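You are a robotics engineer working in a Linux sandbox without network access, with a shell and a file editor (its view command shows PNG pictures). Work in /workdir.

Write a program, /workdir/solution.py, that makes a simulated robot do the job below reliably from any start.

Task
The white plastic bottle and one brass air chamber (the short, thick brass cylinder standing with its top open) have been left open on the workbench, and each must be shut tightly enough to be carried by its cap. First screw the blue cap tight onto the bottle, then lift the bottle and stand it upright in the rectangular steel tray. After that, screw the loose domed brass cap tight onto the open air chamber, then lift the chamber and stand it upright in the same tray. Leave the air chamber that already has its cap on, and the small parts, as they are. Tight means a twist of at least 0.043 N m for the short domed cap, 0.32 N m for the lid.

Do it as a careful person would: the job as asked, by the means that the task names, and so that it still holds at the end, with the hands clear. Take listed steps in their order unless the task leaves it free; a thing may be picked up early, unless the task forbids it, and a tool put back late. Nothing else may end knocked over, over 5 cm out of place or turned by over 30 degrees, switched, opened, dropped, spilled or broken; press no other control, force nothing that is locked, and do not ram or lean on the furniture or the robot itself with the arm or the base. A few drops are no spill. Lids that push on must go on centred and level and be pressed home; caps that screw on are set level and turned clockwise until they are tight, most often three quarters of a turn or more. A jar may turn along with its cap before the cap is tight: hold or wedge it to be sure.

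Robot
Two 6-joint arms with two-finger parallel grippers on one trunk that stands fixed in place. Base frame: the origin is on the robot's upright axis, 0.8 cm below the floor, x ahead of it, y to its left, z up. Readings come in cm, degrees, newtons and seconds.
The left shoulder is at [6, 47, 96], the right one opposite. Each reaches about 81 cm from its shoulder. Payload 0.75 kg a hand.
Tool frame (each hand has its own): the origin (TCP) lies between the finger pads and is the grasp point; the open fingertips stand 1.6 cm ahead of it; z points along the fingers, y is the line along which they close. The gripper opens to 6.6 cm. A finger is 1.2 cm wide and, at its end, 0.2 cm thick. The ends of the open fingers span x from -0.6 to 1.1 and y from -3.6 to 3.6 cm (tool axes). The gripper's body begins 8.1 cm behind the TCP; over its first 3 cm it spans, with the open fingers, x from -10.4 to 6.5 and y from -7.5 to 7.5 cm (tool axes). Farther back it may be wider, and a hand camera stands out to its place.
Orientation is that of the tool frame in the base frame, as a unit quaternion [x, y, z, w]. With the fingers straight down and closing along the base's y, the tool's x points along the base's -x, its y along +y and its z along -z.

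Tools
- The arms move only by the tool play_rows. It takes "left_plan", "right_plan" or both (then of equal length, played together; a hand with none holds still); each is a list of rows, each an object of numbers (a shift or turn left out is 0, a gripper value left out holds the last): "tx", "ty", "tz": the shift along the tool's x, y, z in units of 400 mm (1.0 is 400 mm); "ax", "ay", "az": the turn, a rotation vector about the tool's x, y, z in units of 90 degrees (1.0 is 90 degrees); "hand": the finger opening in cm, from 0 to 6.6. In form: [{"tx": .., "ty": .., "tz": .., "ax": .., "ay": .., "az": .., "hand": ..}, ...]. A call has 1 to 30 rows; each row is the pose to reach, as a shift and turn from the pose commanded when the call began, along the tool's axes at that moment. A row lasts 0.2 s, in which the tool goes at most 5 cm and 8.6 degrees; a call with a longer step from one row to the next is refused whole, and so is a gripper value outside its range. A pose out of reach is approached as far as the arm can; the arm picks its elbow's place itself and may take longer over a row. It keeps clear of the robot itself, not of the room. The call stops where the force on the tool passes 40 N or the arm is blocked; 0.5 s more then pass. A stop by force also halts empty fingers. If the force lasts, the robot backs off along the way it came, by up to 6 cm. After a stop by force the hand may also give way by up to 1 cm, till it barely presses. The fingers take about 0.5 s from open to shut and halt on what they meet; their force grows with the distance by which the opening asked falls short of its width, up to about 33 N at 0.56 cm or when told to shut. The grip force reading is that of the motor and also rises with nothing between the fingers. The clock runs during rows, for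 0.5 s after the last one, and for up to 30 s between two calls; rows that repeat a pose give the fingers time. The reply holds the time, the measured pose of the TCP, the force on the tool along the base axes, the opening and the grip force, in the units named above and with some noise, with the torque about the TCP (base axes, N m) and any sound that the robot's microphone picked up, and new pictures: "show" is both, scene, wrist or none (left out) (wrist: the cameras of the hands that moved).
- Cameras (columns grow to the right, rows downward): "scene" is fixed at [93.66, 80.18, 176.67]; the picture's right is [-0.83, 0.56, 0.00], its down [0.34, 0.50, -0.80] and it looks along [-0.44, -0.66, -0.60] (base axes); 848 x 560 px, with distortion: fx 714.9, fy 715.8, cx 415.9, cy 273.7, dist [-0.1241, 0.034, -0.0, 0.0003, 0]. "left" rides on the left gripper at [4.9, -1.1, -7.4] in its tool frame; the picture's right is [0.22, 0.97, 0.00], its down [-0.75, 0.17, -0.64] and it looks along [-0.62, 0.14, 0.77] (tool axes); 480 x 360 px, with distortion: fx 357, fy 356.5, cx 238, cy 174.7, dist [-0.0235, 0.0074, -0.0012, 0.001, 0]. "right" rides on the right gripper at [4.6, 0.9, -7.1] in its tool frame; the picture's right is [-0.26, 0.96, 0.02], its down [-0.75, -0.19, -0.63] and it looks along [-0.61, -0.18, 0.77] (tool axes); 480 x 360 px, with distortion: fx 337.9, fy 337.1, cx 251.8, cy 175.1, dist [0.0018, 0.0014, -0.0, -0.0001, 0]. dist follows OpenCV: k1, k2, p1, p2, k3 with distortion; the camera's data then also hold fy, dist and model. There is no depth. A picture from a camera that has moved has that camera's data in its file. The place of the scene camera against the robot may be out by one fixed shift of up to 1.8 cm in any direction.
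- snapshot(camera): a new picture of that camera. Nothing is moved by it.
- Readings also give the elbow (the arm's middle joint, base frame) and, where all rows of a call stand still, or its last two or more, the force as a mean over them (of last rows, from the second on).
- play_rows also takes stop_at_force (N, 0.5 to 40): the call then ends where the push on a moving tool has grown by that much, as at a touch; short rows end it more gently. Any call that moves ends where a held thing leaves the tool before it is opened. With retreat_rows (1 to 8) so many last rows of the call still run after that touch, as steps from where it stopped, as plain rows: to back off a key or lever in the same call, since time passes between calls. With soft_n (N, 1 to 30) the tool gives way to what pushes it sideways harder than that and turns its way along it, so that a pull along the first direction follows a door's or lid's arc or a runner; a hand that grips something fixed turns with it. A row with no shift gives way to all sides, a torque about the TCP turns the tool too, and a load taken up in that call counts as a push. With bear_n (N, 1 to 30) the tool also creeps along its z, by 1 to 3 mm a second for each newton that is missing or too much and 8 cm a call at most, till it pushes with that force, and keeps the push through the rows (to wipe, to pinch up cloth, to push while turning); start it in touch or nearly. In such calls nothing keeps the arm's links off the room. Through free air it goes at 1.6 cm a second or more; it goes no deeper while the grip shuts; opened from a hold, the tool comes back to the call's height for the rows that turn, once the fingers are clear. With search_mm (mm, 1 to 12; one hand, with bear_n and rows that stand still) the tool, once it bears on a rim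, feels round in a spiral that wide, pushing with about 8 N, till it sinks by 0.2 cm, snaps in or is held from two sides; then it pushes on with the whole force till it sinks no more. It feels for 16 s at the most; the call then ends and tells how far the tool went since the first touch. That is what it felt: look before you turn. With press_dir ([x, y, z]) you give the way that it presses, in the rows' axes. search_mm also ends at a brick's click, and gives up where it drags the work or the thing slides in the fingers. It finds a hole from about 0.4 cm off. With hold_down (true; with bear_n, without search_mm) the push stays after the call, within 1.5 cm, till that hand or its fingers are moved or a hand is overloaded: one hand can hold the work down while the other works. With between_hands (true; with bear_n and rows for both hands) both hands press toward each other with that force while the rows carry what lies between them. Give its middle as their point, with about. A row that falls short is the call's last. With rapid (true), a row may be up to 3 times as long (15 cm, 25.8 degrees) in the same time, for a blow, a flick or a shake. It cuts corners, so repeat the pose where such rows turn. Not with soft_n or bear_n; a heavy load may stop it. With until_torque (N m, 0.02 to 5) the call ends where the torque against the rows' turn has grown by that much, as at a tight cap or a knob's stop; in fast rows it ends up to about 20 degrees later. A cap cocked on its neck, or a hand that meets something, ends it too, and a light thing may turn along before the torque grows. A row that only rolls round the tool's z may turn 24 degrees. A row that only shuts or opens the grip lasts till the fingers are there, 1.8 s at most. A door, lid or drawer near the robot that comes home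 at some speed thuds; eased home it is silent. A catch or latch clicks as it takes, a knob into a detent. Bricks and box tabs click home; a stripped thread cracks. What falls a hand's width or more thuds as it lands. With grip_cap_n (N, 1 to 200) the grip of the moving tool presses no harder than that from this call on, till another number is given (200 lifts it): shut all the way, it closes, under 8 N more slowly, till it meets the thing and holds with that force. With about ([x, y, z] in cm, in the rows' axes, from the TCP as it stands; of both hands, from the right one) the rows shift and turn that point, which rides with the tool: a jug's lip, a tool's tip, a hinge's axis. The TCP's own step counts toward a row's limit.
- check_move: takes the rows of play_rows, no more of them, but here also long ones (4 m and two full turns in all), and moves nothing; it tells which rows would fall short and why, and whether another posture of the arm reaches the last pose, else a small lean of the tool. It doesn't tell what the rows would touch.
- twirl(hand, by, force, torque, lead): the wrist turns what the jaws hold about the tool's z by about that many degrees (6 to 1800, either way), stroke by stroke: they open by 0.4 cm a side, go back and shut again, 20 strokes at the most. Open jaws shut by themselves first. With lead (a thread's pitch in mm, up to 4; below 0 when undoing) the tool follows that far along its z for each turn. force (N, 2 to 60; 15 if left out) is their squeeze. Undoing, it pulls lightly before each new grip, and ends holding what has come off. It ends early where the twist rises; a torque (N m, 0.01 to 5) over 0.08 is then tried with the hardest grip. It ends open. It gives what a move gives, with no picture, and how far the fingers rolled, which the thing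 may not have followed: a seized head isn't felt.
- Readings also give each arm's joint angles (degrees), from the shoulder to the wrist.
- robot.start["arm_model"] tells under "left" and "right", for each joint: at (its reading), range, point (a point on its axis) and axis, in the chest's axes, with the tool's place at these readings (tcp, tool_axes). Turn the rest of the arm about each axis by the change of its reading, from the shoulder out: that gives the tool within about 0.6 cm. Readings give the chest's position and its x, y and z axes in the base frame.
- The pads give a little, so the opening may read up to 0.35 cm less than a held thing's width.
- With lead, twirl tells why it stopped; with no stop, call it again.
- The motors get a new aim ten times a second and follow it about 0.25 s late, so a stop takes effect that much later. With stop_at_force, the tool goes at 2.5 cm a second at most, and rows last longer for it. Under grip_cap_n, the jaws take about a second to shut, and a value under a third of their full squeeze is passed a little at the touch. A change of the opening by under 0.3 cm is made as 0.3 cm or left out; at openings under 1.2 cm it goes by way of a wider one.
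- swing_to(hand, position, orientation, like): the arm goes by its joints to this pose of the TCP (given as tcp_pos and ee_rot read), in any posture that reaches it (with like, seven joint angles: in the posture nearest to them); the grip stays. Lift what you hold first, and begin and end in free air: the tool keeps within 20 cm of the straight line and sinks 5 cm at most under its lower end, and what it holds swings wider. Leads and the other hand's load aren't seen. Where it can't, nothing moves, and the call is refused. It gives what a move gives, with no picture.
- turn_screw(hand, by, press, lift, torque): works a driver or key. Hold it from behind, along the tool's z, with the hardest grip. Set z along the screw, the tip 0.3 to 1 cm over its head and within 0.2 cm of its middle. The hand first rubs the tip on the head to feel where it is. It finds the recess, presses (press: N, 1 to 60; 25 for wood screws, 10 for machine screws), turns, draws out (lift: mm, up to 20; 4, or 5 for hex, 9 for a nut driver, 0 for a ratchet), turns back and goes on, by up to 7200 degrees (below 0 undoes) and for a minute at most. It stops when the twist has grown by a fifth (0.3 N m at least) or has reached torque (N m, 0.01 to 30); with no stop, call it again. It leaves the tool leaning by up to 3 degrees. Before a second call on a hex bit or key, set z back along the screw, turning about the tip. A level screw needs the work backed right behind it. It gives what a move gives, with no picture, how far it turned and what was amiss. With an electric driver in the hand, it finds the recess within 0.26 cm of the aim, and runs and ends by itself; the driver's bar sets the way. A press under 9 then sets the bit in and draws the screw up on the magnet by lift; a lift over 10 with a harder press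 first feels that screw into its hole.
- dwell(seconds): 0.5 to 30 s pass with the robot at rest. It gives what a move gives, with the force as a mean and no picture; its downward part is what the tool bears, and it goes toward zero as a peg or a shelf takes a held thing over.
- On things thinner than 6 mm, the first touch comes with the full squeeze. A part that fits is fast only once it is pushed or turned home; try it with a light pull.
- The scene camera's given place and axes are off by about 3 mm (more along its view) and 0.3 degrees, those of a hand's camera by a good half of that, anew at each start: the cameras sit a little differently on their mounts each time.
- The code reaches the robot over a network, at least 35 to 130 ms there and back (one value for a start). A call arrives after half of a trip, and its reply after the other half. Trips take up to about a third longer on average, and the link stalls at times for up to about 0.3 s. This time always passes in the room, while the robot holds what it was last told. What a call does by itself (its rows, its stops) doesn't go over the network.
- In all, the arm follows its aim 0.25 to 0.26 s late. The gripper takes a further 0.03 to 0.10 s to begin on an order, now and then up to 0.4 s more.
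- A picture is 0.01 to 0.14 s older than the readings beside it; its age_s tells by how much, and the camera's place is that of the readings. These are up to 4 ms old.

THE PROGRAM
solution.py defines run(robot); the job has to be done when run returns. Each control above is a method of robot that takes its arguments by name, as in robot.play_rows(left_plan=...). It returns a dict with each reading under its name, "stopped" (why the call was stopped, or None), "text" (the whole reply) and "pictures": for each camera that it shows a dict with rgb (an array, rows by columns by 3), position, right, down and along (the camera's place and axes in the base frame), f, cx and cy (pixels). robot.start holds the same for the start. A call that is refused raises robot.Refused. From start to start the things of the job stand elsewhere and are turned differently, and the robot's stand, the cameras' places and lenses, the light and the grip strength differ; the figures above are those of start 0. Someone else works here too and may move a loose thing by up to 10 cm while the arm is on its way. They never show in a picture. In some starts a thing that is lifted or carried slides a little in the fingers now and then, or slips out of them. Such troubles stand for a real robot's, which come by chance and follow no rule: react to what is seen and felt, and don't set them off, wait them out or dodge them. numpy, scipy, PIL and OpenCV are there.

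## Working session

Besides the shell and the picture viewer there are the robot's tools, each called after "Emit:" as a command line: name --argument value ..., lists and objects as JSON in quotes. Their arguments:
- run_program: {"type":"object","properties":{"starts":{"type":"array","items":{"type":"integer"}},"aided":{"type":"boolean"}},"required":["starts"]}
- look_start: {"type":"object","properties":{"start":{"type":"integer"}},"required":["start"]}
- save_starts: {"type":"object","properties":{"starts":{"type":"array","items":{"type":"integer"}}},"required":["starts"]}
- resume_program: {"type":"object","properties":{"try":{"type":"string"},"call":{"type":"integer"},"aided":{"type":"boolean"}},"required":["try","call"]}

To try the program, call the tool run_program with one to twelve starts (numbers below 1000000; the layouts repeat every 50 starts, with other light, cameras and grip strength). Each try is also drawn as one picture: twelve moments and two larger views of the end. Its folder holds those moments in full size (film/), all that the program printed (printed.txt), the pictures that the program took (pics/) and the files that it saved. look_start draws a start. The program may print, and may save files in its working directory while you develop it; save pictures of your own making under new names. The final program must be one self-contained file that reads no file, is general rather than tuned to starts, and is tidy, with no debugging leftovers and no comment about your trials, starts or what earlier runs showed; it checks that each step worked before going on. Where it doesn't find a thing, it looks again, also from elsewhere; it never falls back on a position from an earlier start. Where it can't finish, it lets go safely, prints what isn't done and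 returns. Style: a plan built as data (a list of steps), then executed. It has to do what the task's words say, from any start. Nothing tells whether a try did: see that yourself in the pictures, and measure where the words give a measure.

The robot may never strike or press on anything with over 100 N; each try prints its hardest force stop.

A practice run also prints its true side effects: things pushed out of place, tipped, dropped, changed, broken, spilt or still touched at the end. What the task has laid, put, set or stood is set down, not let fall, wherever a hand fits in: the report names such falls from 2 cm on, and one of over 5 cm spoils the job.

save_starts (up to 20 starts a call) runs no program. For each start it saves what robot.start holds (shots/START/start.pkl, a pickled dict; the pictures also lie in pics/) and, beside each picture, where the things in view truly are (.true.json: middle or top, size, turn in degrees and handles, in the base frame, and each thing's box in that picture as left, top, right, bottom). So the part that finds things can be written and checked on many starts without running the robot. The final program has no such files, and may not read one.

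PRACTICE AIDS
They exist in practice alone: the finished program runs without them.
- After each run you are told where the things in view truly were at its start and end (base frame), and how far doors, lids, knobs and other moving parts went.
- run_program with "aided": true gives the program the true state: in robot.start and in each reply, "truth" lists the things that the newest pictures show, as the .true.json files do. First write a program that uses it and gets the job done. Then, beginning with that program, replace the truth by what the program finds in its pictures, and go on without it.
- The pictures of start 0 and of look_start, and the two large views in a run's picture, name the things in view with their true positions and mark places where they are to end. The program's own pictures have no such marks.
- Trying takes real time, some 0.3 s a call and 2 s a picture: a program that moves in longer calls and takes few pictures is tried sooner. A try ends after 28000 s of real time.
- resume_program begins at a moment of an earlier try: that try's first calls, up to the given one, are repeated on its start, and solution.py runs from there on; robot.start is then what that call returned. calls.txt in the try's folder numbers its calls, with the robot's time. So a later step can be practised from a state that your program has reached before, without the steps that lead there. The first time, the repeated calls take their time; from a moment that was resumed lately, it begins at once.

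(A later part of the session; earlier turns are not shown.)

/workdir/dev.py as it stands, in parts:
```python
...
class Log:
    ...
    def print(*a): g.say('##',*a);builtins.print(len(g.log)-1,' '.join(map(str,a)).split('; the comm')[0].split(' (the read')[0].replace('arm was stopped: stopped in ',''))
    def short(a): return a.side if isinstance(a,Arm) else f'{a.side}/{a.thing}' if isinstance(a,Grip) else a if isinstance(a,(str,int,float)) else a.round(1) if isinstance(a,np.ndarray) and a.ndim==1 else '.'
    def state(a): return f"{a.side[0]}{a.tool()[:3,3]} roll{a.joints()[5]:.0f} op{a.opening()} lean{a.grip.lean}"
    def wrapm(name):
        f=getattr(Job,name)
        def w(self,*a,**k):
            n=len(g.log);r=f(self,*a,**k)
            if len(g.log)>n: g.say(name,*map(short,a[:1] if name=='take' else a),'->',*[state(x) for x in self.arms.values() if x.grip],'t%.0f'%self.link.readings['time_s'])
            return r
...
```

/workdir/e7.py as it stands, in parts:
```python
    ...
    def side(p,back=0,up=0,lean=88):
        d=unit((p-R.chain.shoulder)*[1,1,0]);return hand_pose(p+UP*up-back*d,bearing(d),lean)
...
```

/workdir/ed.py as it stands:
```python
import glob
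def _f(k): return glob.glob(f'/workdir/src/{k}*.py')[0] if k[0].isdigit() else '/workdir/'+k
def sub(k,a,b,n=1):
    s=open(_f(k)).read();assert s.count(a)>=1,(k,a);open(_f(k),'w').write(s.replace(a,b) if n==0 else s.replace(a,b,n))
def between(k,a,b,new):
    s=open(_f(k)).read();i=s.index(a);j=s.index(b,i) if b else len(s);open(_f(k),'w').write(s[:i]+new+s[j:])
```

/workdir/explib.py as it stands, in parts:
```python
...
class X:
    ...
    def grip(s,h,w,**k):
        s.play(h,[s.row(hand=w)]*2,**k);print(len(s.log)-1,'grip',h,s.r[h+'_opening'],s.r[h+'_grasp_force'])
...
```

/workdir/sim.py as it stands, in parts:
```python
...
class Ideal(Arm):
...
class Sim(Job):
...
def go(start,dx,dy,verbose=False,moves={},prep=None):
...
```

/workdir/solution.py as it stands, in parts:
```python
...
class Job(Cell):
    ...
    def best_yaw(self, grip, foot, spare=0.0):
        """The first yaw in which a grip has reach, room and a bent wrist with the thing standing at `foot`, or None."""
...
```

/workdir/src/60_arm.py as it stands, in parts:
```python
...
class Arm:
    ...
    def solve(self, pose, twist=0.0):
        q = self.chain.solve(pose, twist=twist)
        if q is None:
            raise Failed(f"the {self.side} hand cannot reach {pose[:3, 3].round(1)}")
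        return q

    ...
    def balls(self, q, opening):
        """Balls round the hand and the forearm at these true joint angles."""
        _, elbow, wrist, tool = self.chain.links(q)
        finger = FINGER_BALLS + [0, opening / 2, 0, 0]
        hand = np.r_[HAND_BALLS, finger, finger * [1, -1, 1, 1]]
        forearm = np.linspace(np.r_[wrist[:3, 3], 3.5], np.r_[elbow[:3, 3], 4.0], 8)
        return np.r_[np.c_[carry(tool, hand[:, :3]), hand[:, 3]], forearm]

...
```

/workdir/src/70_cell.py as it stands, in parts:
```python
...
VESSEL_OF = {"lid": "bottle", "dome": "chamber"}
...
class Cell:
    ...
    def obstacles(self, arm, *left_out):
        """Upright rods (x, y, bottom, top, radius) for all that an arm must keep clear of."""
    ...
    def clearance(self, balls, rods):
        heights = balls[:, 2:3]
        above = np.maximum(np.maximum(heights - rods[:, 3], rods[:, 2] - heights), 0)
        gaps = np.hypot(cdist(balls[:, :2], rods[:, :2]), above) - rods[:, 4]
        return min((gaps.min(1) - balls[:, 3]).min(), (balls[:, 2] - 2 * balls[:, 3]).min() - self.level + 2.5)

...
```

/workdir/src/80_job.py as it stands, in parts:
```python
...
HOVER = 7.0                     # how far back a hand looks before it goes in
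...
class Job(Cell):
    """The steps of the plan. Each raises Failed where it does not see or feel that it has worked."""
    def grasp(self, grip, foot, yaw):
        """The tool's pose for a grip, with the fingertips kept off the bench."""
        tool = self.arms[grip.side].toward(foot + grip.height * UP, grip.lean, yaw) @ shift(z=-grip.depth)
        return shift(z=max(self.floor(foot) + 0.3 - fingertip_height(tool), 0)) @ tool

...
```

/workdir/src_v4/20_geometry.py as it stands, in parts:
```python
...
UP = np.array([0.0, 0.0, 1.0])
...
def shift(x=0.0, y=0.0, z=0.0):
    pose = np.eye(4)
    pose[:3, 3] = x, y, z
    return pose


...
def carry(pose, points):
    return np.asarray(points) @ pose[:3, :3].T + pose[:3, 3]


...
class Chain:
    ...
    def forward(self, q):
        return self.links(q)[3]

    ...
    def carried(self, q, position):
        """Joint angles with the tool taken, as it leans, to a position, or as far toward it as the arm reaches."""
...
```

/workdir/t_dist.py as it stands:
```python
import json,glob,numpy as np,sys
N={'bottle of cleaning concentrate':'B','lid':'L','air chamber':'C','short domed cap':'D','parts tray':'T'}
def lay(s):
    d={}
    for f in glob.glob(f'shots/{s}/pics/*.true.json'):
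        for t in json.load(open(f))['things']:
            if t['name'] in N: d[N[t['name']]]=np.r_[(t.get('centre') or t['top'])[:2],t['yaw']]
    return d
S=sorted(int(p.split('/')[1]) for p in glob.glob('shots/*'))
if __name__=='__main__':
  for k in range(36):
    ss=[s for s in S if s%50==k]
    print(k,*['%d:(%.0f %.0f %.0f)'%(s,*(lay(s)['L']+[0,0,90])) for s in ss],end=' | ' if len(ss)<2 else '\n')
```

Emit:
resume_program --try "049_start49" --call 336 --aided true

```text
start 49: the program ran to its end; ended at 594 s after 12 calls; force stops 0; side effects: chamber is still touched; dome is still touched; picture: runs/053_start49/film.png
truly, at the start (base frame, cm): bottle of cleaning concentrate middle [46.2, -0.8, 95.8], turned 150.0 degrees; parts tray top [32.6, -14.6, 87.8], turned 136.0 degrees; air chamber middle [52.2, 14.8, 89.5], turned 52.0 degrees; short domed cap middle [41.9, 18.3, 89.3], turned -95.0 degrees; steel parts tray middle [32.6, -14.6, 88.5], turned 136.0 degrees; lid middle [37.6, 3.7, 88.2], turned -95.0 degrees; threaded pipe nipple middle [55.3, -3.3, 88.0], turned -86.0 degrees; threaded pipe nipple middle [54.7, 0.7, 88.0], turned -82.0 degrees; threaded pipe nipple middle [54.3, 1.9, 88.0], turned -82.0 degrees; threaded pipe nipple middle [55.3, -2.0, 88.0], turned -86.0 degrees; threaded pipe nipple middle [55.8, -5.8, 88.0], turned -85.0 degrees; threaded pipe nipple middle [55.7, -4.5, 88.0], turned -85.0 degrees; threaded pipe nipple middle [55.9, -7.1, 88.0], turned -85.0 degrees; knurled ring nut middle [54.8, -12.9, 87.8], turned -136.0 degrees; threaded pipe nipple middle [55.1, -0.6, 88.0], turned -82.0 degrees; threaded pipe nipple middle [56.5, -8.3, 88.0], turned -85.0 degrees
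truly, at the end (base frame, cm): bottle of cleaning concentrate middle [30.5, -11.9, 96.2], turned 156.0 degrees; parts tray top [32.6, -14.6, 87.8], turned 136.0 degrees; air chamber middle [38.2, 10.4, 94.5], turned -118.0 degrees; short domed cap middle [38.2, 10.4, 98.1], turned -11.0 degrees; threaded pipe nipple middle [54.3, 1.9, 88.0], turned -82.0 degrees; threaded pipe nipple middle [54.7, 0.7, 88.0], turned -82.0 degrees; threaded pipe nipple middle [55.1, -0.6, 88.0], turned -82.0 degrees; threaded pipe nipple middle [55.3, -2.0, 88.0], turned -86.0 degrees; threaded pipe nipple middle [58.5, 3.2, 88.0], turned -78.0 degrees; threaded pipe nipple middle [55.3, -3.3, 88.0], turned -86.0 degrees; threaded pipe nipple middle [59.3, 1.8, 88.0], turned -86.0 degrees; threaded pipe nipple middle [55.7, -4.5, 88.0], turned -85.0 degrees; lid middle [30.5, -11.9, 104.1], turned 137.0 degrees; threaded pipe nipple middle [59.5, 0.5, 88.0], turned -86.0 degrees; threaded pipe nipple middle [55.8, -5.8, 88.0], turned -85.0 degrees; threaded pipe nipple middle [59.6, -0.8, 88.0], turned -86.0 degrees
truly, parts that move: clamp ram slides from 0 (shut) to 32 (open) mm: 0 at the start, 0 to 0 on the way, 0 at the end; clamp lever turns from 0 (shut) to 90 (open) degrees: 0 at the start, 0 to 0 on the way, 0 at the end; sealing pad slides from 0 (shut) to 13 (open) mm: -0 at the start, -0 to -0 on the way, -0 at the end; vent button slides from 0 (shut) to 4 (open) mm: -0 at the start, -0 to -0 on the way, -0 at the end; cleaner timer turns from 0 (shut) to 270 (open) degrees: 0 at the start, 0 to 0 on the way, 0 at the end
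1 True [38.17 10.08 92.22] [ 16.95 -35.19 101.99   0.16 110.97  17.27] [ 21.24 -42.29 115.83]
1 yaw -15
1 swing from [ 17. -35. 102.   0. 111.  17.] [ 21.24 -42.29 115.83] to [ 17. -35. 102.   0. 111.  17.] [ 21.2  -42.28 115.83]
2 swing from [ 17. -35. 102.   0. 111.  17.] [ 21.2  -42.3  115.85] to [  70.    7.   74.  114.  -25. -115.] [ 32.93   4.75 128.83]
2 REFUSED right [ 17. -35. 102.   0. 111.  17.] [ 21.2 -42.3 115.8] -> [  70.    7.   74.  114.  -25. -115.] [ 32.9   4.7 128.8] gaps [28.3 20.  17.4 20.1 17.8 17.2 13.6  7.3]
```

```bash
cd /workdir && export OMP_NUM_THREADS=1 OPENBLAS_NUM_THREADS=1 && cat > t_hov.py <<'E'
from sim import *
J=[];G=[]
def note(s,qs):
    j=J[-1];tgt=getattr(j,'target',None)
    rods=j.obstacles(None,tgt,s.grip and s.grip.thing,s.grip and VESSEL_OF.get(s.grip.thing))
    g=[j.clearance(s.balls(x,s.op),rods) for x in qs];G.append((round(float(min(g)),1),s.side[0],tgt,s.chain.forward(qs[int(np.argmin(g))])[:3,3].round()))
def sw(s,q): note(s,np.linspace(s.q,q,15));s.q=q;return True
def fo(s,steps): qs=s.q+np.cumsum(steps,0);note(s,qs[::-2]);s.q=qs[-1]
Ideal.swing=sw;Ideal.follow=fo
tk=Job.take
def take(s,*g): s.target=g[0].thing;return tk(s,*g)
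lg=Job.let_go
def let_go(s,side): s.target=s.arms[side].grip.thing;return lg(s,side)
Sim.take=take;Sim.let_go=let_go
def one(*a):
    G.clear();r=go(*a,prep=J.append);w=min(G,key=lambda g:g[0])
    if 'FAIL' in r or w[0]<0.5: print(r,*w,flush=True)
if sys.argv[1]=='all':
    for s in range(50): one(s,0,0)
elif sys.argv[1]=='r':
    rng=np.random.default_rng(int(sys.argv[2]));n=0
    while n<int(sys.argv[3]):
        s=int(rng.integers(50));dx=int(rng.choice([-5,-2,0,2,5,5,10,10,15,20]));dy=int(rng.choice([-20,-15,-10,-5,-2,0,2,5,10]));d=t_dist.lay(s)
        r={k:[np.hypot(v[0]+dx-6,v[1]+dy-y) for y in (47,-47)] for k,v in d.items()}
        if max(min(v) for v in r.values())>66.5 or d['L'][0]+dx>55: continue
        n+=1;one(s,dx,dy)
else:
    for a in sys.argv[1:]: one(*map(int,(a+':0:0').split(':')[:3]))
E
time timeout 570 python t_hov.py all
```

```text
41:0:0 ok lifts8 least 4.4 5.2 4s 0.2 r chamber [34.  3. 96.]
49:0:0 ok lifts9 least 4.8 5.4 6s -0.7 r chamber [ 30.   3. 100.]
real	3m46.663s
user	3m46.397s
sys	0m0.144s
```

```bash
cd /workdir && export OMP_NUM_THREADS=1 OPENBLAS_NUM_THREADS=1 && (time timeout 560 python t_hov.py r 5 90) 2>&1 | grep -v -E "^(user|sys|$)"
```

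```text
Traceback (most recent call last):
  File "/workdir/t_hov.py", line 26, in <module>
    n+=1;one(s,dx,dy)
         ~~~^^^^^^^^^
  File "/workdir/t_hov.py", line 16, in one
    G.clear();r=go(*a,prep=J.append);w=min(G,key=lambda g:g[0])
                                       ~~~^^^^^^^^^^^^^^^^^^^^^
ValueError: min() iterable argument is empty
real	2m57.836s
```

```bash
cd /workdir && export OMP_NUM_THREADS=1 OPENBLAS_NUM_THREADS=1 && sed -i 's/w=min(G,key/w=min(G or [(9,)],key/' t_hov.py && (python t_hov.py r 5 150 > o_old 2>&1; python t_hov.py 49:-3:0 49:0:3 49:0:-4 49:3:3 49:-3:4 49:2:8 41:0:3 41:-3:0 41:-4:4 41:-6:0 41:0:7 39:0:3 39:-3:0 39:0:-3 39:-3:5 21:-5:0 21:-5:5 9:-5:5 9:-8:0 > o_old2 2>&1; python - <<'E'
from ed import *
between('80','            postures = [arm.chain.solve(self.grasp(grip, foot, yaw)','                if room > 2.0:','''            tool = self.grasp(grip, foot, yaw)
            postures = [arm.chain.solve(tool @ shift(z=-back), reach) for back in (0, 3)]
            if all(q is not None for q in postures):
                rods = self.obstacles(busy and arm, grip.thing) if rods is None else rods
                bends = [abs(q[4]) / 3 - 2 for q in postures]
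                postures.append(arm.chain.carried(postures[0], carry(tool, -HOVER * UP)))
                room = min(bends + [self.clearance(arm.balls(q, grip.gape), rods) for q in postures])
''')
E
python t_hov.py r 5 150 > o_new 2>&1; python t_hov.py 49:-3:0 49:0:3 49:0:-4 49:3:3 49:-3:4 49:2:8 41:0:3 41:-3:0 41:-4:4 41:-6:0 41:0:7 39:0:3 39:-3:0 39:0:-3 39:-3:5 21:-5:0 21:-5:5 9:-5:5 9:-8:0 > o_new2 2>&1; python t_hov.py all > o_new3 2>&1; tail -n 30 o_old o_old2 o_new o_new2 o_new3)
```

```text
Still running in the background as job /tmp/bash_jobs.1000/980ab6ee0123 (pid 9404).
```

```bash
cat /tmp/bash_jobs.1000/980ab6ee0123/stdout /tmp/bash_jobs.1000/980ab6ee0123/stderr; cd /workdir; python -c "
import t_dist
for s in range(36,50):
    d=t_dist.lay(s)
    if len(d)<5: print(s,d.keys())"
```

```text
==> o_old <==
17:-5:-15 FAIL 0.take_bottle: no hand has room to grip the bottle lifts0 least 99.0 99.0 0s 9
17:15:-15 FAIL 0.arrange: no hand has room to grip the bottle lifts2 least 4.8 5.6 2s 2.5 r lid [50. -6. 90.]
10:0:-20 FAIL 2.into_tray: the tray is not seen from above where it should be lifts5 least 4.5 10.9 4s 2.0 l lid [37. -1. 93.]
39:5:10 ok lifts10 least 5.1 5.0 6s -0.5 r chamber [35. 15. 95.]
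35:2:-15 ok lifts10 least 4.8 5.7 7s 0.2 l lid [38. -1. 94.]
25:5:-20 FAIL 2.into_tray: the tray is not seen from above where it should be lifts4 least 3.1 10.2 2s 2.3 l lid [ 40.  15. 109.]

==> o_old2 <==
49:-3:4 ok lifts8 least 4.6 3.6 6s 0.3 r chamber [29.  7. 95.]
49:2:8 ok lifts10 least 5.0 4.3 8s -0.6 r chamber [37. 11. 95.]
41:-6:0 ok lifts8 least 5.1 5.3 5s -0.1 r chamber [31.  3. 99.]
21:-5:0 ok lifts7 least 4.6 5.4 5s -0.4 r chamber [33.  3. 97.]

==> o_new <==
17:-5:-15 FAIL 0.take_bottle: no hand has room to grip the bottle lifts0 least 99.0 99.0 0s 9
17:15:-15 FAIL 0.arrange: no hand has room to grip the bottle lifts2 least 4.8 5.6 1s 2.5 r lid [50. -6. 90.]
10:0:-20 FAIL 2.into_tray: the tray is not seen from above where it should be lifts5 least 4.5 10.9 4s 2.0 l lid [37. -1. 93.]
25:5:-20 FAIL 2.into_tray: the tray is not seen from above where it should be lifts4 least 3.1 10.2 2s 2.3 l lid [ 40.  15. 109.]

==> o_new2 <==

==> o_new3 <==
```

```bash
cd /workdir && export OMP_NUM_THREADS=1 OPENBLAS_NUM_THREADS=1 && python - <<'E'
import t_dist,numpy as np
np.set_printoptions(precision=0,suppress=True)
D={s:t_dist.lay(s) for s in t_dist.S};print(len(D))
print('tray far from left',[(s,round(r),D[s]['T'][:2].tolist()) for r,s in sorted([(np.hypot(d['T'][0]-6,d['T'][1]-47),s) for s,d in D.items() if 'T' in d])[-6:]])
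print('bottle near right',[(s,round(r),D[s]['B'][:2].tolist()) for r,s in sorted([(np.hypot(d['B'][0]-6,d['B'][1]+47),s) for s,d in D.items()])[:6]])
for k in (17,10,25): print(k,[(s,D[s]['B'][:2].tolist(),D[s].get('T',np.zeros(2))[:2].tolist()) for s in D if s%50==k])
E
python sim.py v 17:15:-15
```

```text
150
tray far from left [(60, 88, [47.8, -29.9]), (110, 88, [47.8, -29.9]), (500010, 88, [47.8, -29.9]), (46, 88, [48.2, -29.7]), (120, 88, [37.0, -35.2]), (176, 89, [59.1, -24.8])]
bottle near right [(120, 38, [29.0, -17.0]), (17, 40, [29.4, -14.6]), (117, 40, [29.4, -14.6]), (167, 40, [29.4, -14.6]), (500017, 40, [29.4, -14.6]), (67, 43, [34.4, -14.9])]
17 [(17, [29.4, -14.6], [40.2, -30.3]), (67, [34.4, -14.9], [45.2, -30.6]), (117, [29.4, -14.6], [40.2, -30.3]), (167, [29.4, -14.6], [40.2, -30.3]), (500017, [29.4, -14.6], [40.2, -30.3])]
10 [(10, [42.6, -1.6], [47.8, -29.9]), (60, [42.6, -1.6], [47.8, -29.9]), (110, [42.6, -1.6], [47.8, -29.9]), (500010, [42.6, -1.6], [47.8, -29.9])]
25 [(25, [46.3, -2.2], [48.2, -26.5]), (75, [46.3, -2.2], [48.2, -26.5]), (125, [46.3, -2.2], [48.2, -26.5])]
  lift right lid 25 [50.1 -6.1] -> [47.  -0.5]
  lift left lid 25 [47.  -0.5] -> [54.5 28. ]
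17:15:-15 FAIL 0.arrange: no hand has room to grip the bottle lifts2 least 4.8 5.6 2s
```

```bash
cd /workdir && cat src/*.py > solution.py && awk 'length>120' solution.py; python -c "import solution" && cp solution.py final_v2.py && diff final_v1.py solution.py; python -c "
import numpy as np;r=np.random.default_rng(7);print([int(k+50*r.integers(30,19000)) for k in r.permutation(49)[:22]])"
```

```text
779c779
<         """Go by the joints, in free air; a load goes row by row where the robot finds no way of its own."""
---
>         """Let the robot go by its joints through free air; tells whether it found a way."""
781c781
<         self.lead(way := q - self.joints())
---
>         self.lead(q - self.joints())
787,792c787,790
<             if not self.grip:
<                 raise
<             self.slack, count = slack, int(np.abs(way).sum() / 5) + 1
<             self.follow([way / count] * count)
<         else:
<             self.check(reply)
---
>             self.slack = slack
>             return False
>         self.check(reply)
>         return True
810,813c808,811
<     def glide(self, pose, stride=1.0):
<         """Go straight to a pose, `stride` cm a row at most, with a soft start and end."""
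<         start, end = self.posture(), self.solve(pose, self.posture()[3])
<         move = unscrew(inverse(self.tool()) @ pose)
---
>     def glide(self, pose, stride=1.0, twist=None):
>         """Go straight to a pose, `stride` cm a row at most, starting and ending softly; `twist` is the forearm's."""
>         start = self.posture()
>         end, move = self.solve(pose, start[3] if twist is None else twist), unscrew(inverse(self.tool()) @ pose)
987,990c985,986
<             if aloft or arm.chain.is_swing(a, b):
<                 arm.swing(b)
<             else:
<                 arm.glide(arm.chain.forward(b), 1.5 if arm.grip else 3.0)
---
>             if not ((aloft or arm.chain.is_swing(a, b)) and arm.swing(b)):
>                 arm.glide(arm.chain.forward(b), 1.5 if arm.grip else 3.0, twist=b[3])
1184c1180,1181
<             postures = [arm.chain.solve(self.grasp(grip, foot, yaw) @ shift(z=-back), reach) for back in (0, 3)]
---
>             tool = self.grasp(grip, foot, yaw)
>             postures = [arm.chain.solve(tool @ shift(z=-back), reach) for back in (0, 3)]
1187c1184,1186
<                 room = min(min(self.clearance(arm.balls(q, grip.gape), rods), abs(q[4]) / 3 - 2) for q in postures)
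---
>                 bends = [abs(q[4]) / 3 - 2 for q in postures]
>                 postures.append(arm.chain.carried(postures[0], carry(tool, -HOVER * UP)))
>                 room = min(bends + [self.clearance(arm.balls(q, grip.gape), rods) for q in postures])
[183960, 920644, 657874, 837945, 191770, 685312, 352037, 465300, 5028, 587206, 788822, 631004, 148036, 507846, 255347, 916727, 836482, 178126, 485019, 892859, 805040, 672964]
```

Emit:
run_program --starts '[1049,2041,183960,920644,657874,837945]'

```text
start 1049: the program ran to its end; ended at 983 s after 560 calls; force stops 0; side effects: none; picture: runs/054_start1049/film.png
truly, at the start (base frame, cm): bottle of cleaning concentrate middle [46.2, -0.8, 96.6], turned 150.0 degrees; parts tray top [32.6, -14.6, 88.6], turned 136.0 degrees; air chamber middle [52.2, 14.8, 90.3], turned 52.0 degrees; clamp ram middle [54.6, -51.1, 105.2], slid to 0.0 (shut 0.0, open 3.2); short domed cap middle [41.9, 18.3, 90.2], turned -95.0 degrees; clamp lever middle [56.8, -49.1, 109.3], turned to 0.0 degrees (shut 0.0, open 90.0); sealing pad middle [54.6, -51.1, 98.5], slid to -0.0 (shut 0.0, open 1.3); hand pump middle [52.7, -61.0, 100.6], slid to -0.0 (shut 0.0, open 4.0); lid middle [37.6, 3.7, 89.0], turned -95.0 degrees; vent button middle [52.1, -56.4, 91.5], slid to -0.0 (shut 0.0, open 0.4); gauge needle middle [59.6, -59.4, 98.5], turned to -0.0 degrees (shut 0.0, open 275.0); threaded pipe nipple middle [54.3, 1.9, 88.9], turned -82.0 degrees; threaded pipe nipple middle [54.7, 0.7, 88.9], turned -82.0 degrees; threaded pipe nipple middle [55.1, -0.6, 88.9], turned -82.0 degrees; threaded pipe nipple middle [58.5, 3.2, 88.9], turned -78.0 degrees; threaded pipe nipple middle [55.3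, -2.0, 88.9], turned -86.0 degrees
truly, at the end (base frame, cm): bottle of cleaning concentrate middle [30.8, -12.0, 97.0], turned 158.0 degrees; parts tray top [32.6, -14.6, 88.6], turned 136.0 degrees; air chamber middle [34.3, -18.6, 90.7], turned -16.0 degrees; lid middle [30.8, -12.0, 105.0], turned 136.0 degrees; short domed cap middle [34.3, -18.6, 94.3], turned -40.0 degrees; clamp ram middle [54.6, -51.1, 105.2], slid to 0.0 (shut 0.0, open 3.2); clamp lever middle [56.8, -49.1, 109.3], turned to 0.0 degrees (shut 0.0, open 90.0); parts scale tare button middle [36.5, 63.5, 90.2], slid to -0.0 (shut 0.0, open 0.2); sealing pad middle [54.6, -51.1, 98.5], slid to -0.0 (shut 0.0, open 1.3); hand pump middle [52.7, -61.0, 100.6], slid to -0.0 (shut 0.0, open 4.0); steel parts tray middle [32.6, -14.6, 89.3], turned 136.0 degrees; vent button middle [52.1, -56.4, 91.5], slid to -0.0 (shut 0.0, open 0.4); parts scale middle [45.5, 68.2, 89.1], turned -95.0 degrees
truly, parts that move: clamp ram slides from 0 (shut) to 32 (open) mm: 0 at the start, 0 to 0 on the way, 0 at the end; clamp lever turns from 0 (shut) to 90 (open) degrees: 0 at the start, 0 to 0 on the way, 0 at the end; sealing pad slides from 0 (shut) to 13 (open) mm: -0 at the start, -0 to -0 on the way, -0 at the end; hand pump slides from 0 (shut) to 40 (open) mm: -0 at the start, -0 to -0 on the way, -0 at the end; vent button slides from 0 (shut) to 4 (open) mm: -0 at the start, -0 to -0 on the way, -0 at the end; gauge needle turns from 0 (shut) to 275 (open) degrees: -0 at the start, -0 to -0 on the way, -0 at the end; parts scale tare button slides from 0 (shut) to 2 (open) mm: -0 at the start, -0 to -0 on the way, -0 at the end; cleaner timer turns from 0 (shut) to 270 (open) degrees: 0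 at the start, 0 to 0 on the way, 0 at the end
the blue cap is tight at 0.63 N m
the domed cap is tight at 0.21 N m
the right arm was stopped: stopped in row 4 (right hand): the held thing left the tool; the commanded pose is now the measured one

start 2041: the program ran to its end; ended at 545 s after 338 calls; force stops 0; side effects: none; picture: runs/054_start2041/film.png
truly, at the start (base frame, cm): bottle of cleaning concentrate middle [29.6, 6.8, 96.4], turned 110.0 degrees; parts tray top [39.0, -11.5, 88.4], turned 3.0 degrees; air chamber middle [46.7, 19.8, 90.1], turned 33.0 degrees; lid middle [38.3, 16.6, 88.8], turned -89.0 degrees; short domed cap middle [41.2, 31.6, 90.0], turned -89.0 degrees; hand pump middle [59.9, -46.2, 100.4], slid to -0.0 (shut 0.0, open 4.0); clamp ram middle [60.8, -36.2, 105.0], slid to 0.0 (shut 0.0, open 3.2); clamp lever middle [62.8, -33.9, 109.1], turned to 0.0 degrees (shut 0.0, open 90.0); lid of the wax tin middle [55.0, -55.2, 90.0], turned -89.0 degrees; sealing pad middle [60.8, -36.2, 98.3], slid to -0.0 (shut 0.0, open 1.3); tin of wax middle [55.0, -55.2, 89.1], turned -89.0 degrees; threaded pipe nipple middle [55.1, 16.5, 88.7], turned -76.0 degrees; threaded pipe nipple middle [55.6, 15.3, 88.7], turned -76.0 degrees; vent button middle [58.9, -41.7, 91.3], slid to -0.0 (shut 0.0, open 0.4); threaded pipe nipple middle [56.2, 14.2, 88.7], turned -76.0 degrees; threaded pipe nipple middle [56.6, 12.8, 88.7], turned -80.0 degrees
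truly, at the end (base frame, cm): bottle of cleaning concentrate middle [42.4, -10.9, 96.8], turned 90.0 degrees; parts tray top [39.0, -11.5, 88.4], turned 3.0 degrees; air chamber middle [34.9, -13.3, 90.5], turned -149.0 degrees; short domed cap middle [34.9, -13.3, 94.1], turned -132.0 degrees; lid middle [42.4, -10.9, 104.8], turned 140.0 degrees; clamp ram middle [60.8, -36.2, 105.0], slid to 0.0 (shut 0.0, open 3.2); hand pump middle [59.9, -46.2, 100.4], slid to -0.0 (shut 0.0, open 4.0); clamp lever middle [62.8, -33.9, 109.1], turned to 0.0 degrees (shut 0.0, open 90.0); sealing pad middle [60.8, -36.2, 98.3], slid to -0.0 (shut 0.0, open 1.3); parts scale tare button middle [31.2, 76.0, 90.0], slid to -0.0 (shut 0.0, open 0.2); lid of the wax tin middle [55.0, -55.2, 90.0], turned -89.0 degrees; steel parts tray middle [39.0, -11.5, 89.1], turned 3.0 degrees; vent button middle [58.9, -41.7, 91.3], slid to -0.0 (shut 0.0, open 0.4)
truly, parts that move: hand pump slides from 0 (shut) to 40 (open) mm: -0 at the start, -0 to -0 on the way, -0 at the end; clamp ram slides from 0 (shut) to 32 (open) mm: 0 at the start, 0 to 0 on the way, 0 at the end; clamp lever turns from 0 (shut) to 90 (open) degrees: 0 at the start, 0 to 0 on the way, 0 at the end; sealing pad slides from 0 (shut) to 13 (open) mm: -0 at the start, -0 to -0 on the way, -0 at the end; vent button slides from 0 (shut) to 4 (open) mm: -0 at the start, -0 to -0 on the way, -0 at the end; gauge needle turns from 0 (shut) to 275 (open) degrees: -0 at the start, -0 to -0 on the way, -0 at the end; parts scale tare button slides from 0 (shut) to 2 (open) mm: -0 at the start, -0 to -0 on the way, -0 at the end; cleaner timer turns from 0 (shut) to 270 (open) degrees: 0 at the start, 0 to 0 on the way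, 0 at the end
the blue cap is tight at 0.60 N m
the domed cap is tight at 0.15 N m

start 183960: the program ran to its end; ended at 633 s after 373 calls; force stops 0; side effects: none; picture: runs/054_start183960/film.png
truly, at the start (base frame, cm): bottle of cleaning concentrate middle [42.6, -1.6, 95.9], turned -165.0 degrees; parts tray top [47.8, -29.9, 87.9], turned 111.0 degrees; air chamber middle [55.1, 15.1, 89.6], turned -8.0 degrees; short domed cap middle [46.3, 23.0, 89.5], turned -86.0 degrees; lid middle [44.3, 7.8, 88.3], turned -86.0 degrees; steel parts tray middle [47.8, -29.9, 88.6], turned 111.0 degrees; threaded pipe nipple middle [61.0, 8.7, 88.2], turned -73.0 degrees; threaded pipe nipple middle [61.6, 7.5, 88.2], turned -73.0 degrees; threaded pipe nipple middle [62.3, 6.4, 88.2], turned -73.0 degrees; threaded pipe nipple middle [62.7, 5.0, 88.2], turned -77.0 degrees; threaded pipe nipple middle [62.9, 3.7, 88.2], turned -77.0 degrees; threaded pipe nipple middle [65.1, 10.6, 88.2], turned -69.0 degrees; threaded pipe nipple middle [63.5, 2.6, 88.2], turned -76.0 degrees; threaded pipe nipple middle [66.0, 9.4, 88.2], turned -76.0 degrees; threaded pipe nipple middle [63.8, 1.3, 88.2], turned -76.0 degrees
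truly, at the end (base frame, cm): bottle of cleaning concentrate middle [47.5, -27.2, 96.3], turned 170.0 degrees; parts tray top [47.8, -29.9, 87.9], turned 111.0 degrees; air chamber middle [47.7, -34.0, 90.0], turned 157.0 degrees; lid middle [47.5, -27.2, 104.3], turned 39.0 degrees; short domed cap middle [47.7, -34.0, 93.6], turned -170.0 degrees; parts scale tare button middle [33.7, 66.7, 89.5], slid to -0.0 (shut 0.0, open 0.2); steel parts tray middle [47.8, -29.9, 88.6], turned 111.0 degrees
truly, parts that move: parts scale tare button slides from 0 (shut) to 2 (open) mm: -0 at the start, -0 to -0 on the way, -0 at the end; cleaner timer turns from 0 (shut) to 270 (open) degrees: 0 at the start, 0 to 0 on the way, 0 at the end; clamp ram slides from 0 (shut) to 32 (open) mm: 0 at the start, 0 to 0 on the way, 0 at the end; clamp lever turns from 0 (shut) to 90 (open) degrees: 0 at the start, 0 to 0 on the way, 0 at the end; sealing pad slides from 0 (shut) to 13 (open) mm: -0 at the start, -0 to -0 on the way, -0 at the end; hand pump slides from 0 (shut) to 40 (open) mm: -0 at the start, -0 to -0 on the way, -0 at the end; vent button slides from 0 (shut) to 4 (open) mm: -0 at the start, -0 to -0 on the way, -0 at the end; gauge needle turns from 0 (shut) to 275 (open) degrees: -0 at the start, -0 to -0 on the way, -0 at the end
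the blue cap is tight at 0.61 N m
the air chamber is not seen where it should be
the domed cap is tight at 0.18 N m

start 920644: the program ran to its end; ended at 598 s after 374 calls; force stops 0; side effects: none; picture: runs/054_start920644/film.png
truly, at the start (base frame, cm): bottle of cleaning concentrate middle [38.4, 4.3, 96.7], turned -133.0 degrees; parts tray top [35.0, -23.9, 88.7], turned -11.0 degrees; air chamber middle [43.3, 28.6, 90.4], turned 126.0 degrees; lid middle [35.4, 19.4, 89.1], turned -90.0 degrees; hand pump middle [56.4, -43.5, 100.6], slid to -0.0 (shut 0.0, open 4.0); clamp ram middle [57.4, -33.5, 105.3], slid to 0.0 (shut 0.0, open 3.2); lid of the wax tin middle [51.4, -52.5, 90.3], turned -90.0 degrees; clamp lever middle [59.4, -31.3, 109.3], turned to 0.0 degrees (shut 0.0, open 90.0); tin of wax middle [51.4, -52.5, 89.4], turned -90.0 degrees; sealing pad middle [57.4, -33.5, 98.6], slid to -0.0 (shut 0.0, open 1.3); short domed cap middle [38.3, 34.4, 90.3], turned -90.0 degrees; steel parts tray middle [35.0, -23.9, 89.4], turned -11.0 degrees; vent button middle [55.4, -39.0, 91.5], slid to -0.0 (shut 0.0, open 0.4); gauge needle middle [63.2, -41.3, 98.6], turned to -0.0 degrees (shut 0.0, open 275.0); threaded pipe nipple middle [52.1, 19.2, 88.9], turned -77.0 degrees; threaded pipe nipple middle [52.6, 18.0, 88.9], turned -77.0 degrees
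truly, at the end (base frame, cm): bottle of cleaning concentrate middle [38.5, -23.8, 97.1], turned -158.0 degrees; parts tray top [35.0, -23.9, 88.7], turned -11.0 degrees; air chamber middle [30.1, -24.8, 90.8], turned -73.0 degrees; lid middle [38.5, -23.8, 105.1], turned 88.0 degrees; short domed cap middle [30.1, -24.8, 94.4], turned -151.0 degrees; steel parts tray middle [35.0, -23.9, 89.4], turned -11.0 degrees; hand pump middle [56.4, -43.5, 100.6], slid to -0.0 (shut 0.0, open 4.0); clamp ram middle [57.4, -33.5, 105.3], slid to 0.0 (shut 0.0, open 3.2); clamp lever middle [59.4, -31.3, 109.3], turned to 0.0 degrees (shut 0.0, open 90.0); lid of the wax tin middle [51.4, -52.5, 90.3], turned -90.0 degrees; sealing pad middle [57.4, -33.5, 98.6], slid to -0.0 (shut 0.0, open 1.3); tin of wax middle [51.4, -52.5, 89.4], turned -90.0 degrees; vent button middle [55.4, -39.0, 91.5], slid to -0.0 (shut 0.0, open 0.4)
truly, parts that move: hand pump slides from 0 (shut) to 40 (open) mm: -0 at the start, -0 to -0 on the way, -0 at the end; clamp ram slides from 0 (shut) to 32 (open) mm: 0 at the start, 0 to 0 on the way, 0 at the end; clamp lever turns from 0 (shut) to 90 (open) degrees: 0 at the start, 0 to 0 on the way, 0 at the end; sealing pad slides from 0 (shut) to 13 (open) mm: -0 at the start, -0 to -0 on the way, -0 at the end; vent button slides from 0 (shut) to 4 (open) mm: -0 at the start, -0 to -0 on the way, -0 at the end; gauge needle turns from 0 (shut) to 275 (open) degrees: -0 at the start, -0 to -0 on the way, -0 at the end; brass wire wheel turns from 0 (shut) to 360 (open) degrees: 0 at the start, 0 to 0 on the way, 0 at the end
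the blue cap is tight at 0.65 N m
the air chamber is not seen where it should be
the domed cap is tight at 0.33 N m

start 657874: the program ran to its end; ended at 733 s after 463 calls; force stops 0; side effects: none; picture: runs/054_start657874/film.png
truly, at the start (base frame, cm): bottle of cleaning concentrate middle [38.7, 11.6, 97.4], turned -83.0 degrees; parts tray top [45.2, -15.2, 89.4], turned 45.0 degrees; air chamber middle [40.9, 28.1, 91.1], turned 163.0 degrees; short domed cap middle [39.3, 33.4, 91.0], turned -87.0 degrees; lid middle [37.0, 18.2, 89.8], turned -87.0 degrees; hand pump middle [61.2, -43.6, 101.3], slid to -0.0 (shut 0.0, open 4.0); clamp ram middle [61.7, -33.6, 106.0], slid to 0.0 (shut 0.0, open 3.2); threaded pipe nipple middle [53.8, 18.8, 89.6], turned -74.0 degrees; threaded pipe nipple middle [54.4, 17.7, 89.6], turned -74.0 degrees; lid of the wax tin middle [56.6, -52.9, 90.9], turned -87.0 degrees; threaded pipe nipple middle [55.0, 16.5, 89.6], turned -74.0 degrees; clamp lever middle [63.6, -31.2, 110.0], turned to 0.0 degrees (shut 0.0, open 90.0); tin of wax middle [56.6, -52.9, 90.1], turned -87.0 degrees; threaded pipe nipple middle [55.4, 15.2, 89.6], turned -78.0 degrees; threaded pipe nipple middle [57.9, 20.7, 89.6], turned -70.0 degrees; sealing pad middle [61.7, -33.6, 99.3], slid to -0.0 (shut 0.0, open 1.3)
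truly, at the end (base frame, cm): bottle of cleaning concentrate middle [48.1, -13.7, 97.8], turned -99.0 degrees; parts tray top [45.2, -15.2, 89.4], turned 45.0 degrees; air chamber middle [40.9, -17.2, 91.5], turned -84.0 degrees; short domed cap middle [40.9, -17.2, 95.1], turned -129.0 degrees; lid middle [48.1, -13.7, 105.7], turned 129.0 degrees; clamp ram middle [61.7, -33.6, 106.0], slid to 0.0 (shut 0.0, open 3.2); hand pump middle [61.2, -43.6, 101.3], slid to -0.0 (shut 0.0, open 4.0); clamp lever middle [63.6, -31.2, 110.0], turned to 0.0 degrees (shut 0.0, open 90.0); sealing pad middle [61.7, -33.6, 99.3], slid to -0.0 (shut 0.0, open 1.3); lid of the wax tin middle [56.6, -52.9, 90.9], turned -87.0 degrees; steel parts tray middle [45.2, -15.2, 90.1], turned 45.0 degrees
truly, parts that move: hand pump slides from 0 (shut) to 40 (open) mm: -0 at the start, -0 to -0 on the way, -0 at the end; clamp ram slides from 0 (shut) to 32 (open) mm: 0 at the start, 0 to 0 on the way, 0 at the end; clamp lever turns from 0 (shut) to 90 (open) degrees: 0 at the start, 0 to 0 on the way, 0 at the end; sealing pad slides from 0 (shut) to 13 (open) mm: -0 at the start, -0 to -0 on the way, -0 at the end; vent button slides from 0 (shut) to 4 (open) mm: -0 at the start, -0 to -0 on the way, -0 at the end; gauge needle turns from 0 (shut) to 275 (open) degrees: -0 at the start, -0 to -0 on the way, -0 at the end; brass wire wheel turns from 0 (shut) to 360 (open) degrees: 0 at the start, 0 to 0 on the way, 0 at the end
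the right arm was stopped: stopped in row 6 (right hand): the held thing left the tool; the commanded pose is now the measured one
the bottle came to rest 1.4 cm off its height
the blue cap is tight at 0.55 N m
the domed cap is tight at 0.18 N m

start 837945: the program ran to its end; ended at 546 s after 336 calls; force stops 0; side effects: none; picture: runs/054_start837945/film.png
truly, at the start (base frame, cm): bottle of cleaning concentrate middle [38.8, 1.1, 95.7], turned 107.0 degrees; parts tray top [45.7, -20.8, 87.7], turned 156.0 degrees; air chamber middle [55.4, 21.1, 89.4], turned -125.0 degrees; lid middle [41.4, 12.7, 88.1], turned -96.0 degrees; steel parts tray middle [45.7, -20.8, 88.4], turned 156.0 degrees; short domed cap middle [45.9, 27.3, 89.3], turned -96.0 degrees; knurled ring nut middle [58.7, -6.8, 87.7], turned -118.0 degrees; threaded pipe nipple middle [58.1, 10.7, 88.0], turned -82.0 degrees; threaded pipe nipple middle [58.5, 9.5, 88.0], turned -83.0 degrees; threaded pipe nipple middle [59.0, 8.3, 88.0], turned -83.0 degrees; threaded pipe nipple middle [59.7, 1.7, 88.0], turned -85.0 degrees; threaded pipe nipple middle [59.1, 6.9, 88.0], turned -86.0 degrees; threaded pipe nipple middle [60.3, 0.5, 88.0], turned -86.0 degrees; threaded pipe nipple middle [59.1, 5.6, 88.0], turned -87.0 degrees; threaded pipe nipple middle [59.6, 3.0, 88.0], turned -86.0 degrees; short burner tube middle [62.1, -13.6, 88.0], turned 76.0 degrees
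truly, at the end (base frame, cm): bottle of cleaning concentrate middle [49.6, -21.7, 96.1], turned 77.0 degrees; parts tray top [45.7, -20.8, 87.7], turned 156.0 degrees; air chamber middle [40.8, -20.8, 89.8], turned 17.0 degrees; short domed cap middle [40.8, -20.8, 93.4], turned -167.0 degrees; lid middle [49.6, -21.7, 104.1], turned 106.0 degrees; clamp ram middle [58.0, -42.3, 104.3], slid to 0.0 (shut 0.0, open 3.2); hand pump middle [56.0, -52.1, 99.6], slid to -0.0 (shut 0.0, open 4.0); clamp lever middle [60.2, -40.3, 108.4], turned to 0.0 degrees (shut 0.0, open 90.0); sealing pad middle [58.0, -42.3, 97.6], slid to -0.0 (shut 0.0, open 1.3); vent button middle [55.4, -47.6, 90.6], slid to -0.0 (shut 0.0, open 0.4); steel parts tray middle [45.7, -20.8, 88.4], turned 156.0 degrees; lid of the wax tin middle [50.1, -60.6, 89.3], turned -96.0 degrees; tin of wax middle [50.1, -60.6, 88.4], turned -96.0 degrees; parts scale tare button middle [40.8, 72.5, 89.2], slid to -0.0 (shut 0.0, open 0.2)
truly, parts that move: clamp ram slides from 0 (shut) to 32 (open) mm: 0 at the start, 0 to 0 on the way, 0 at the end; clamp lever turns from 0 (shut) to 90 (open) degrees: 0 at the start, 0 to 0 on the way, 0 at the end; vent button slides from 0 (shut) to 4 (open) mm: -0 at the start, -0 to -0 on the way, -0 at the end; cleaner timer turns from 0 (shut) to 270 (open) degrees: 0 at the start, 0 to 0 on the way, 0 at the end; sealing pad slides from 0 (shut) to 13 (open) mm: -0 at the start, -0 to -0 on the way, -0 at the end; hand pump slides from 0 (shut) to 40 (open) mm: -0 at the start, -0 to -0 on the way, -0 at the end; parts scale tare button slides from 0 (shut) to 2 (open) mm: -0 at the start, -0 to -0 on the way, -0 at the end
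the blue cap is tight at 0.53 N m
the domed cap is tight at 0.23 N m
```

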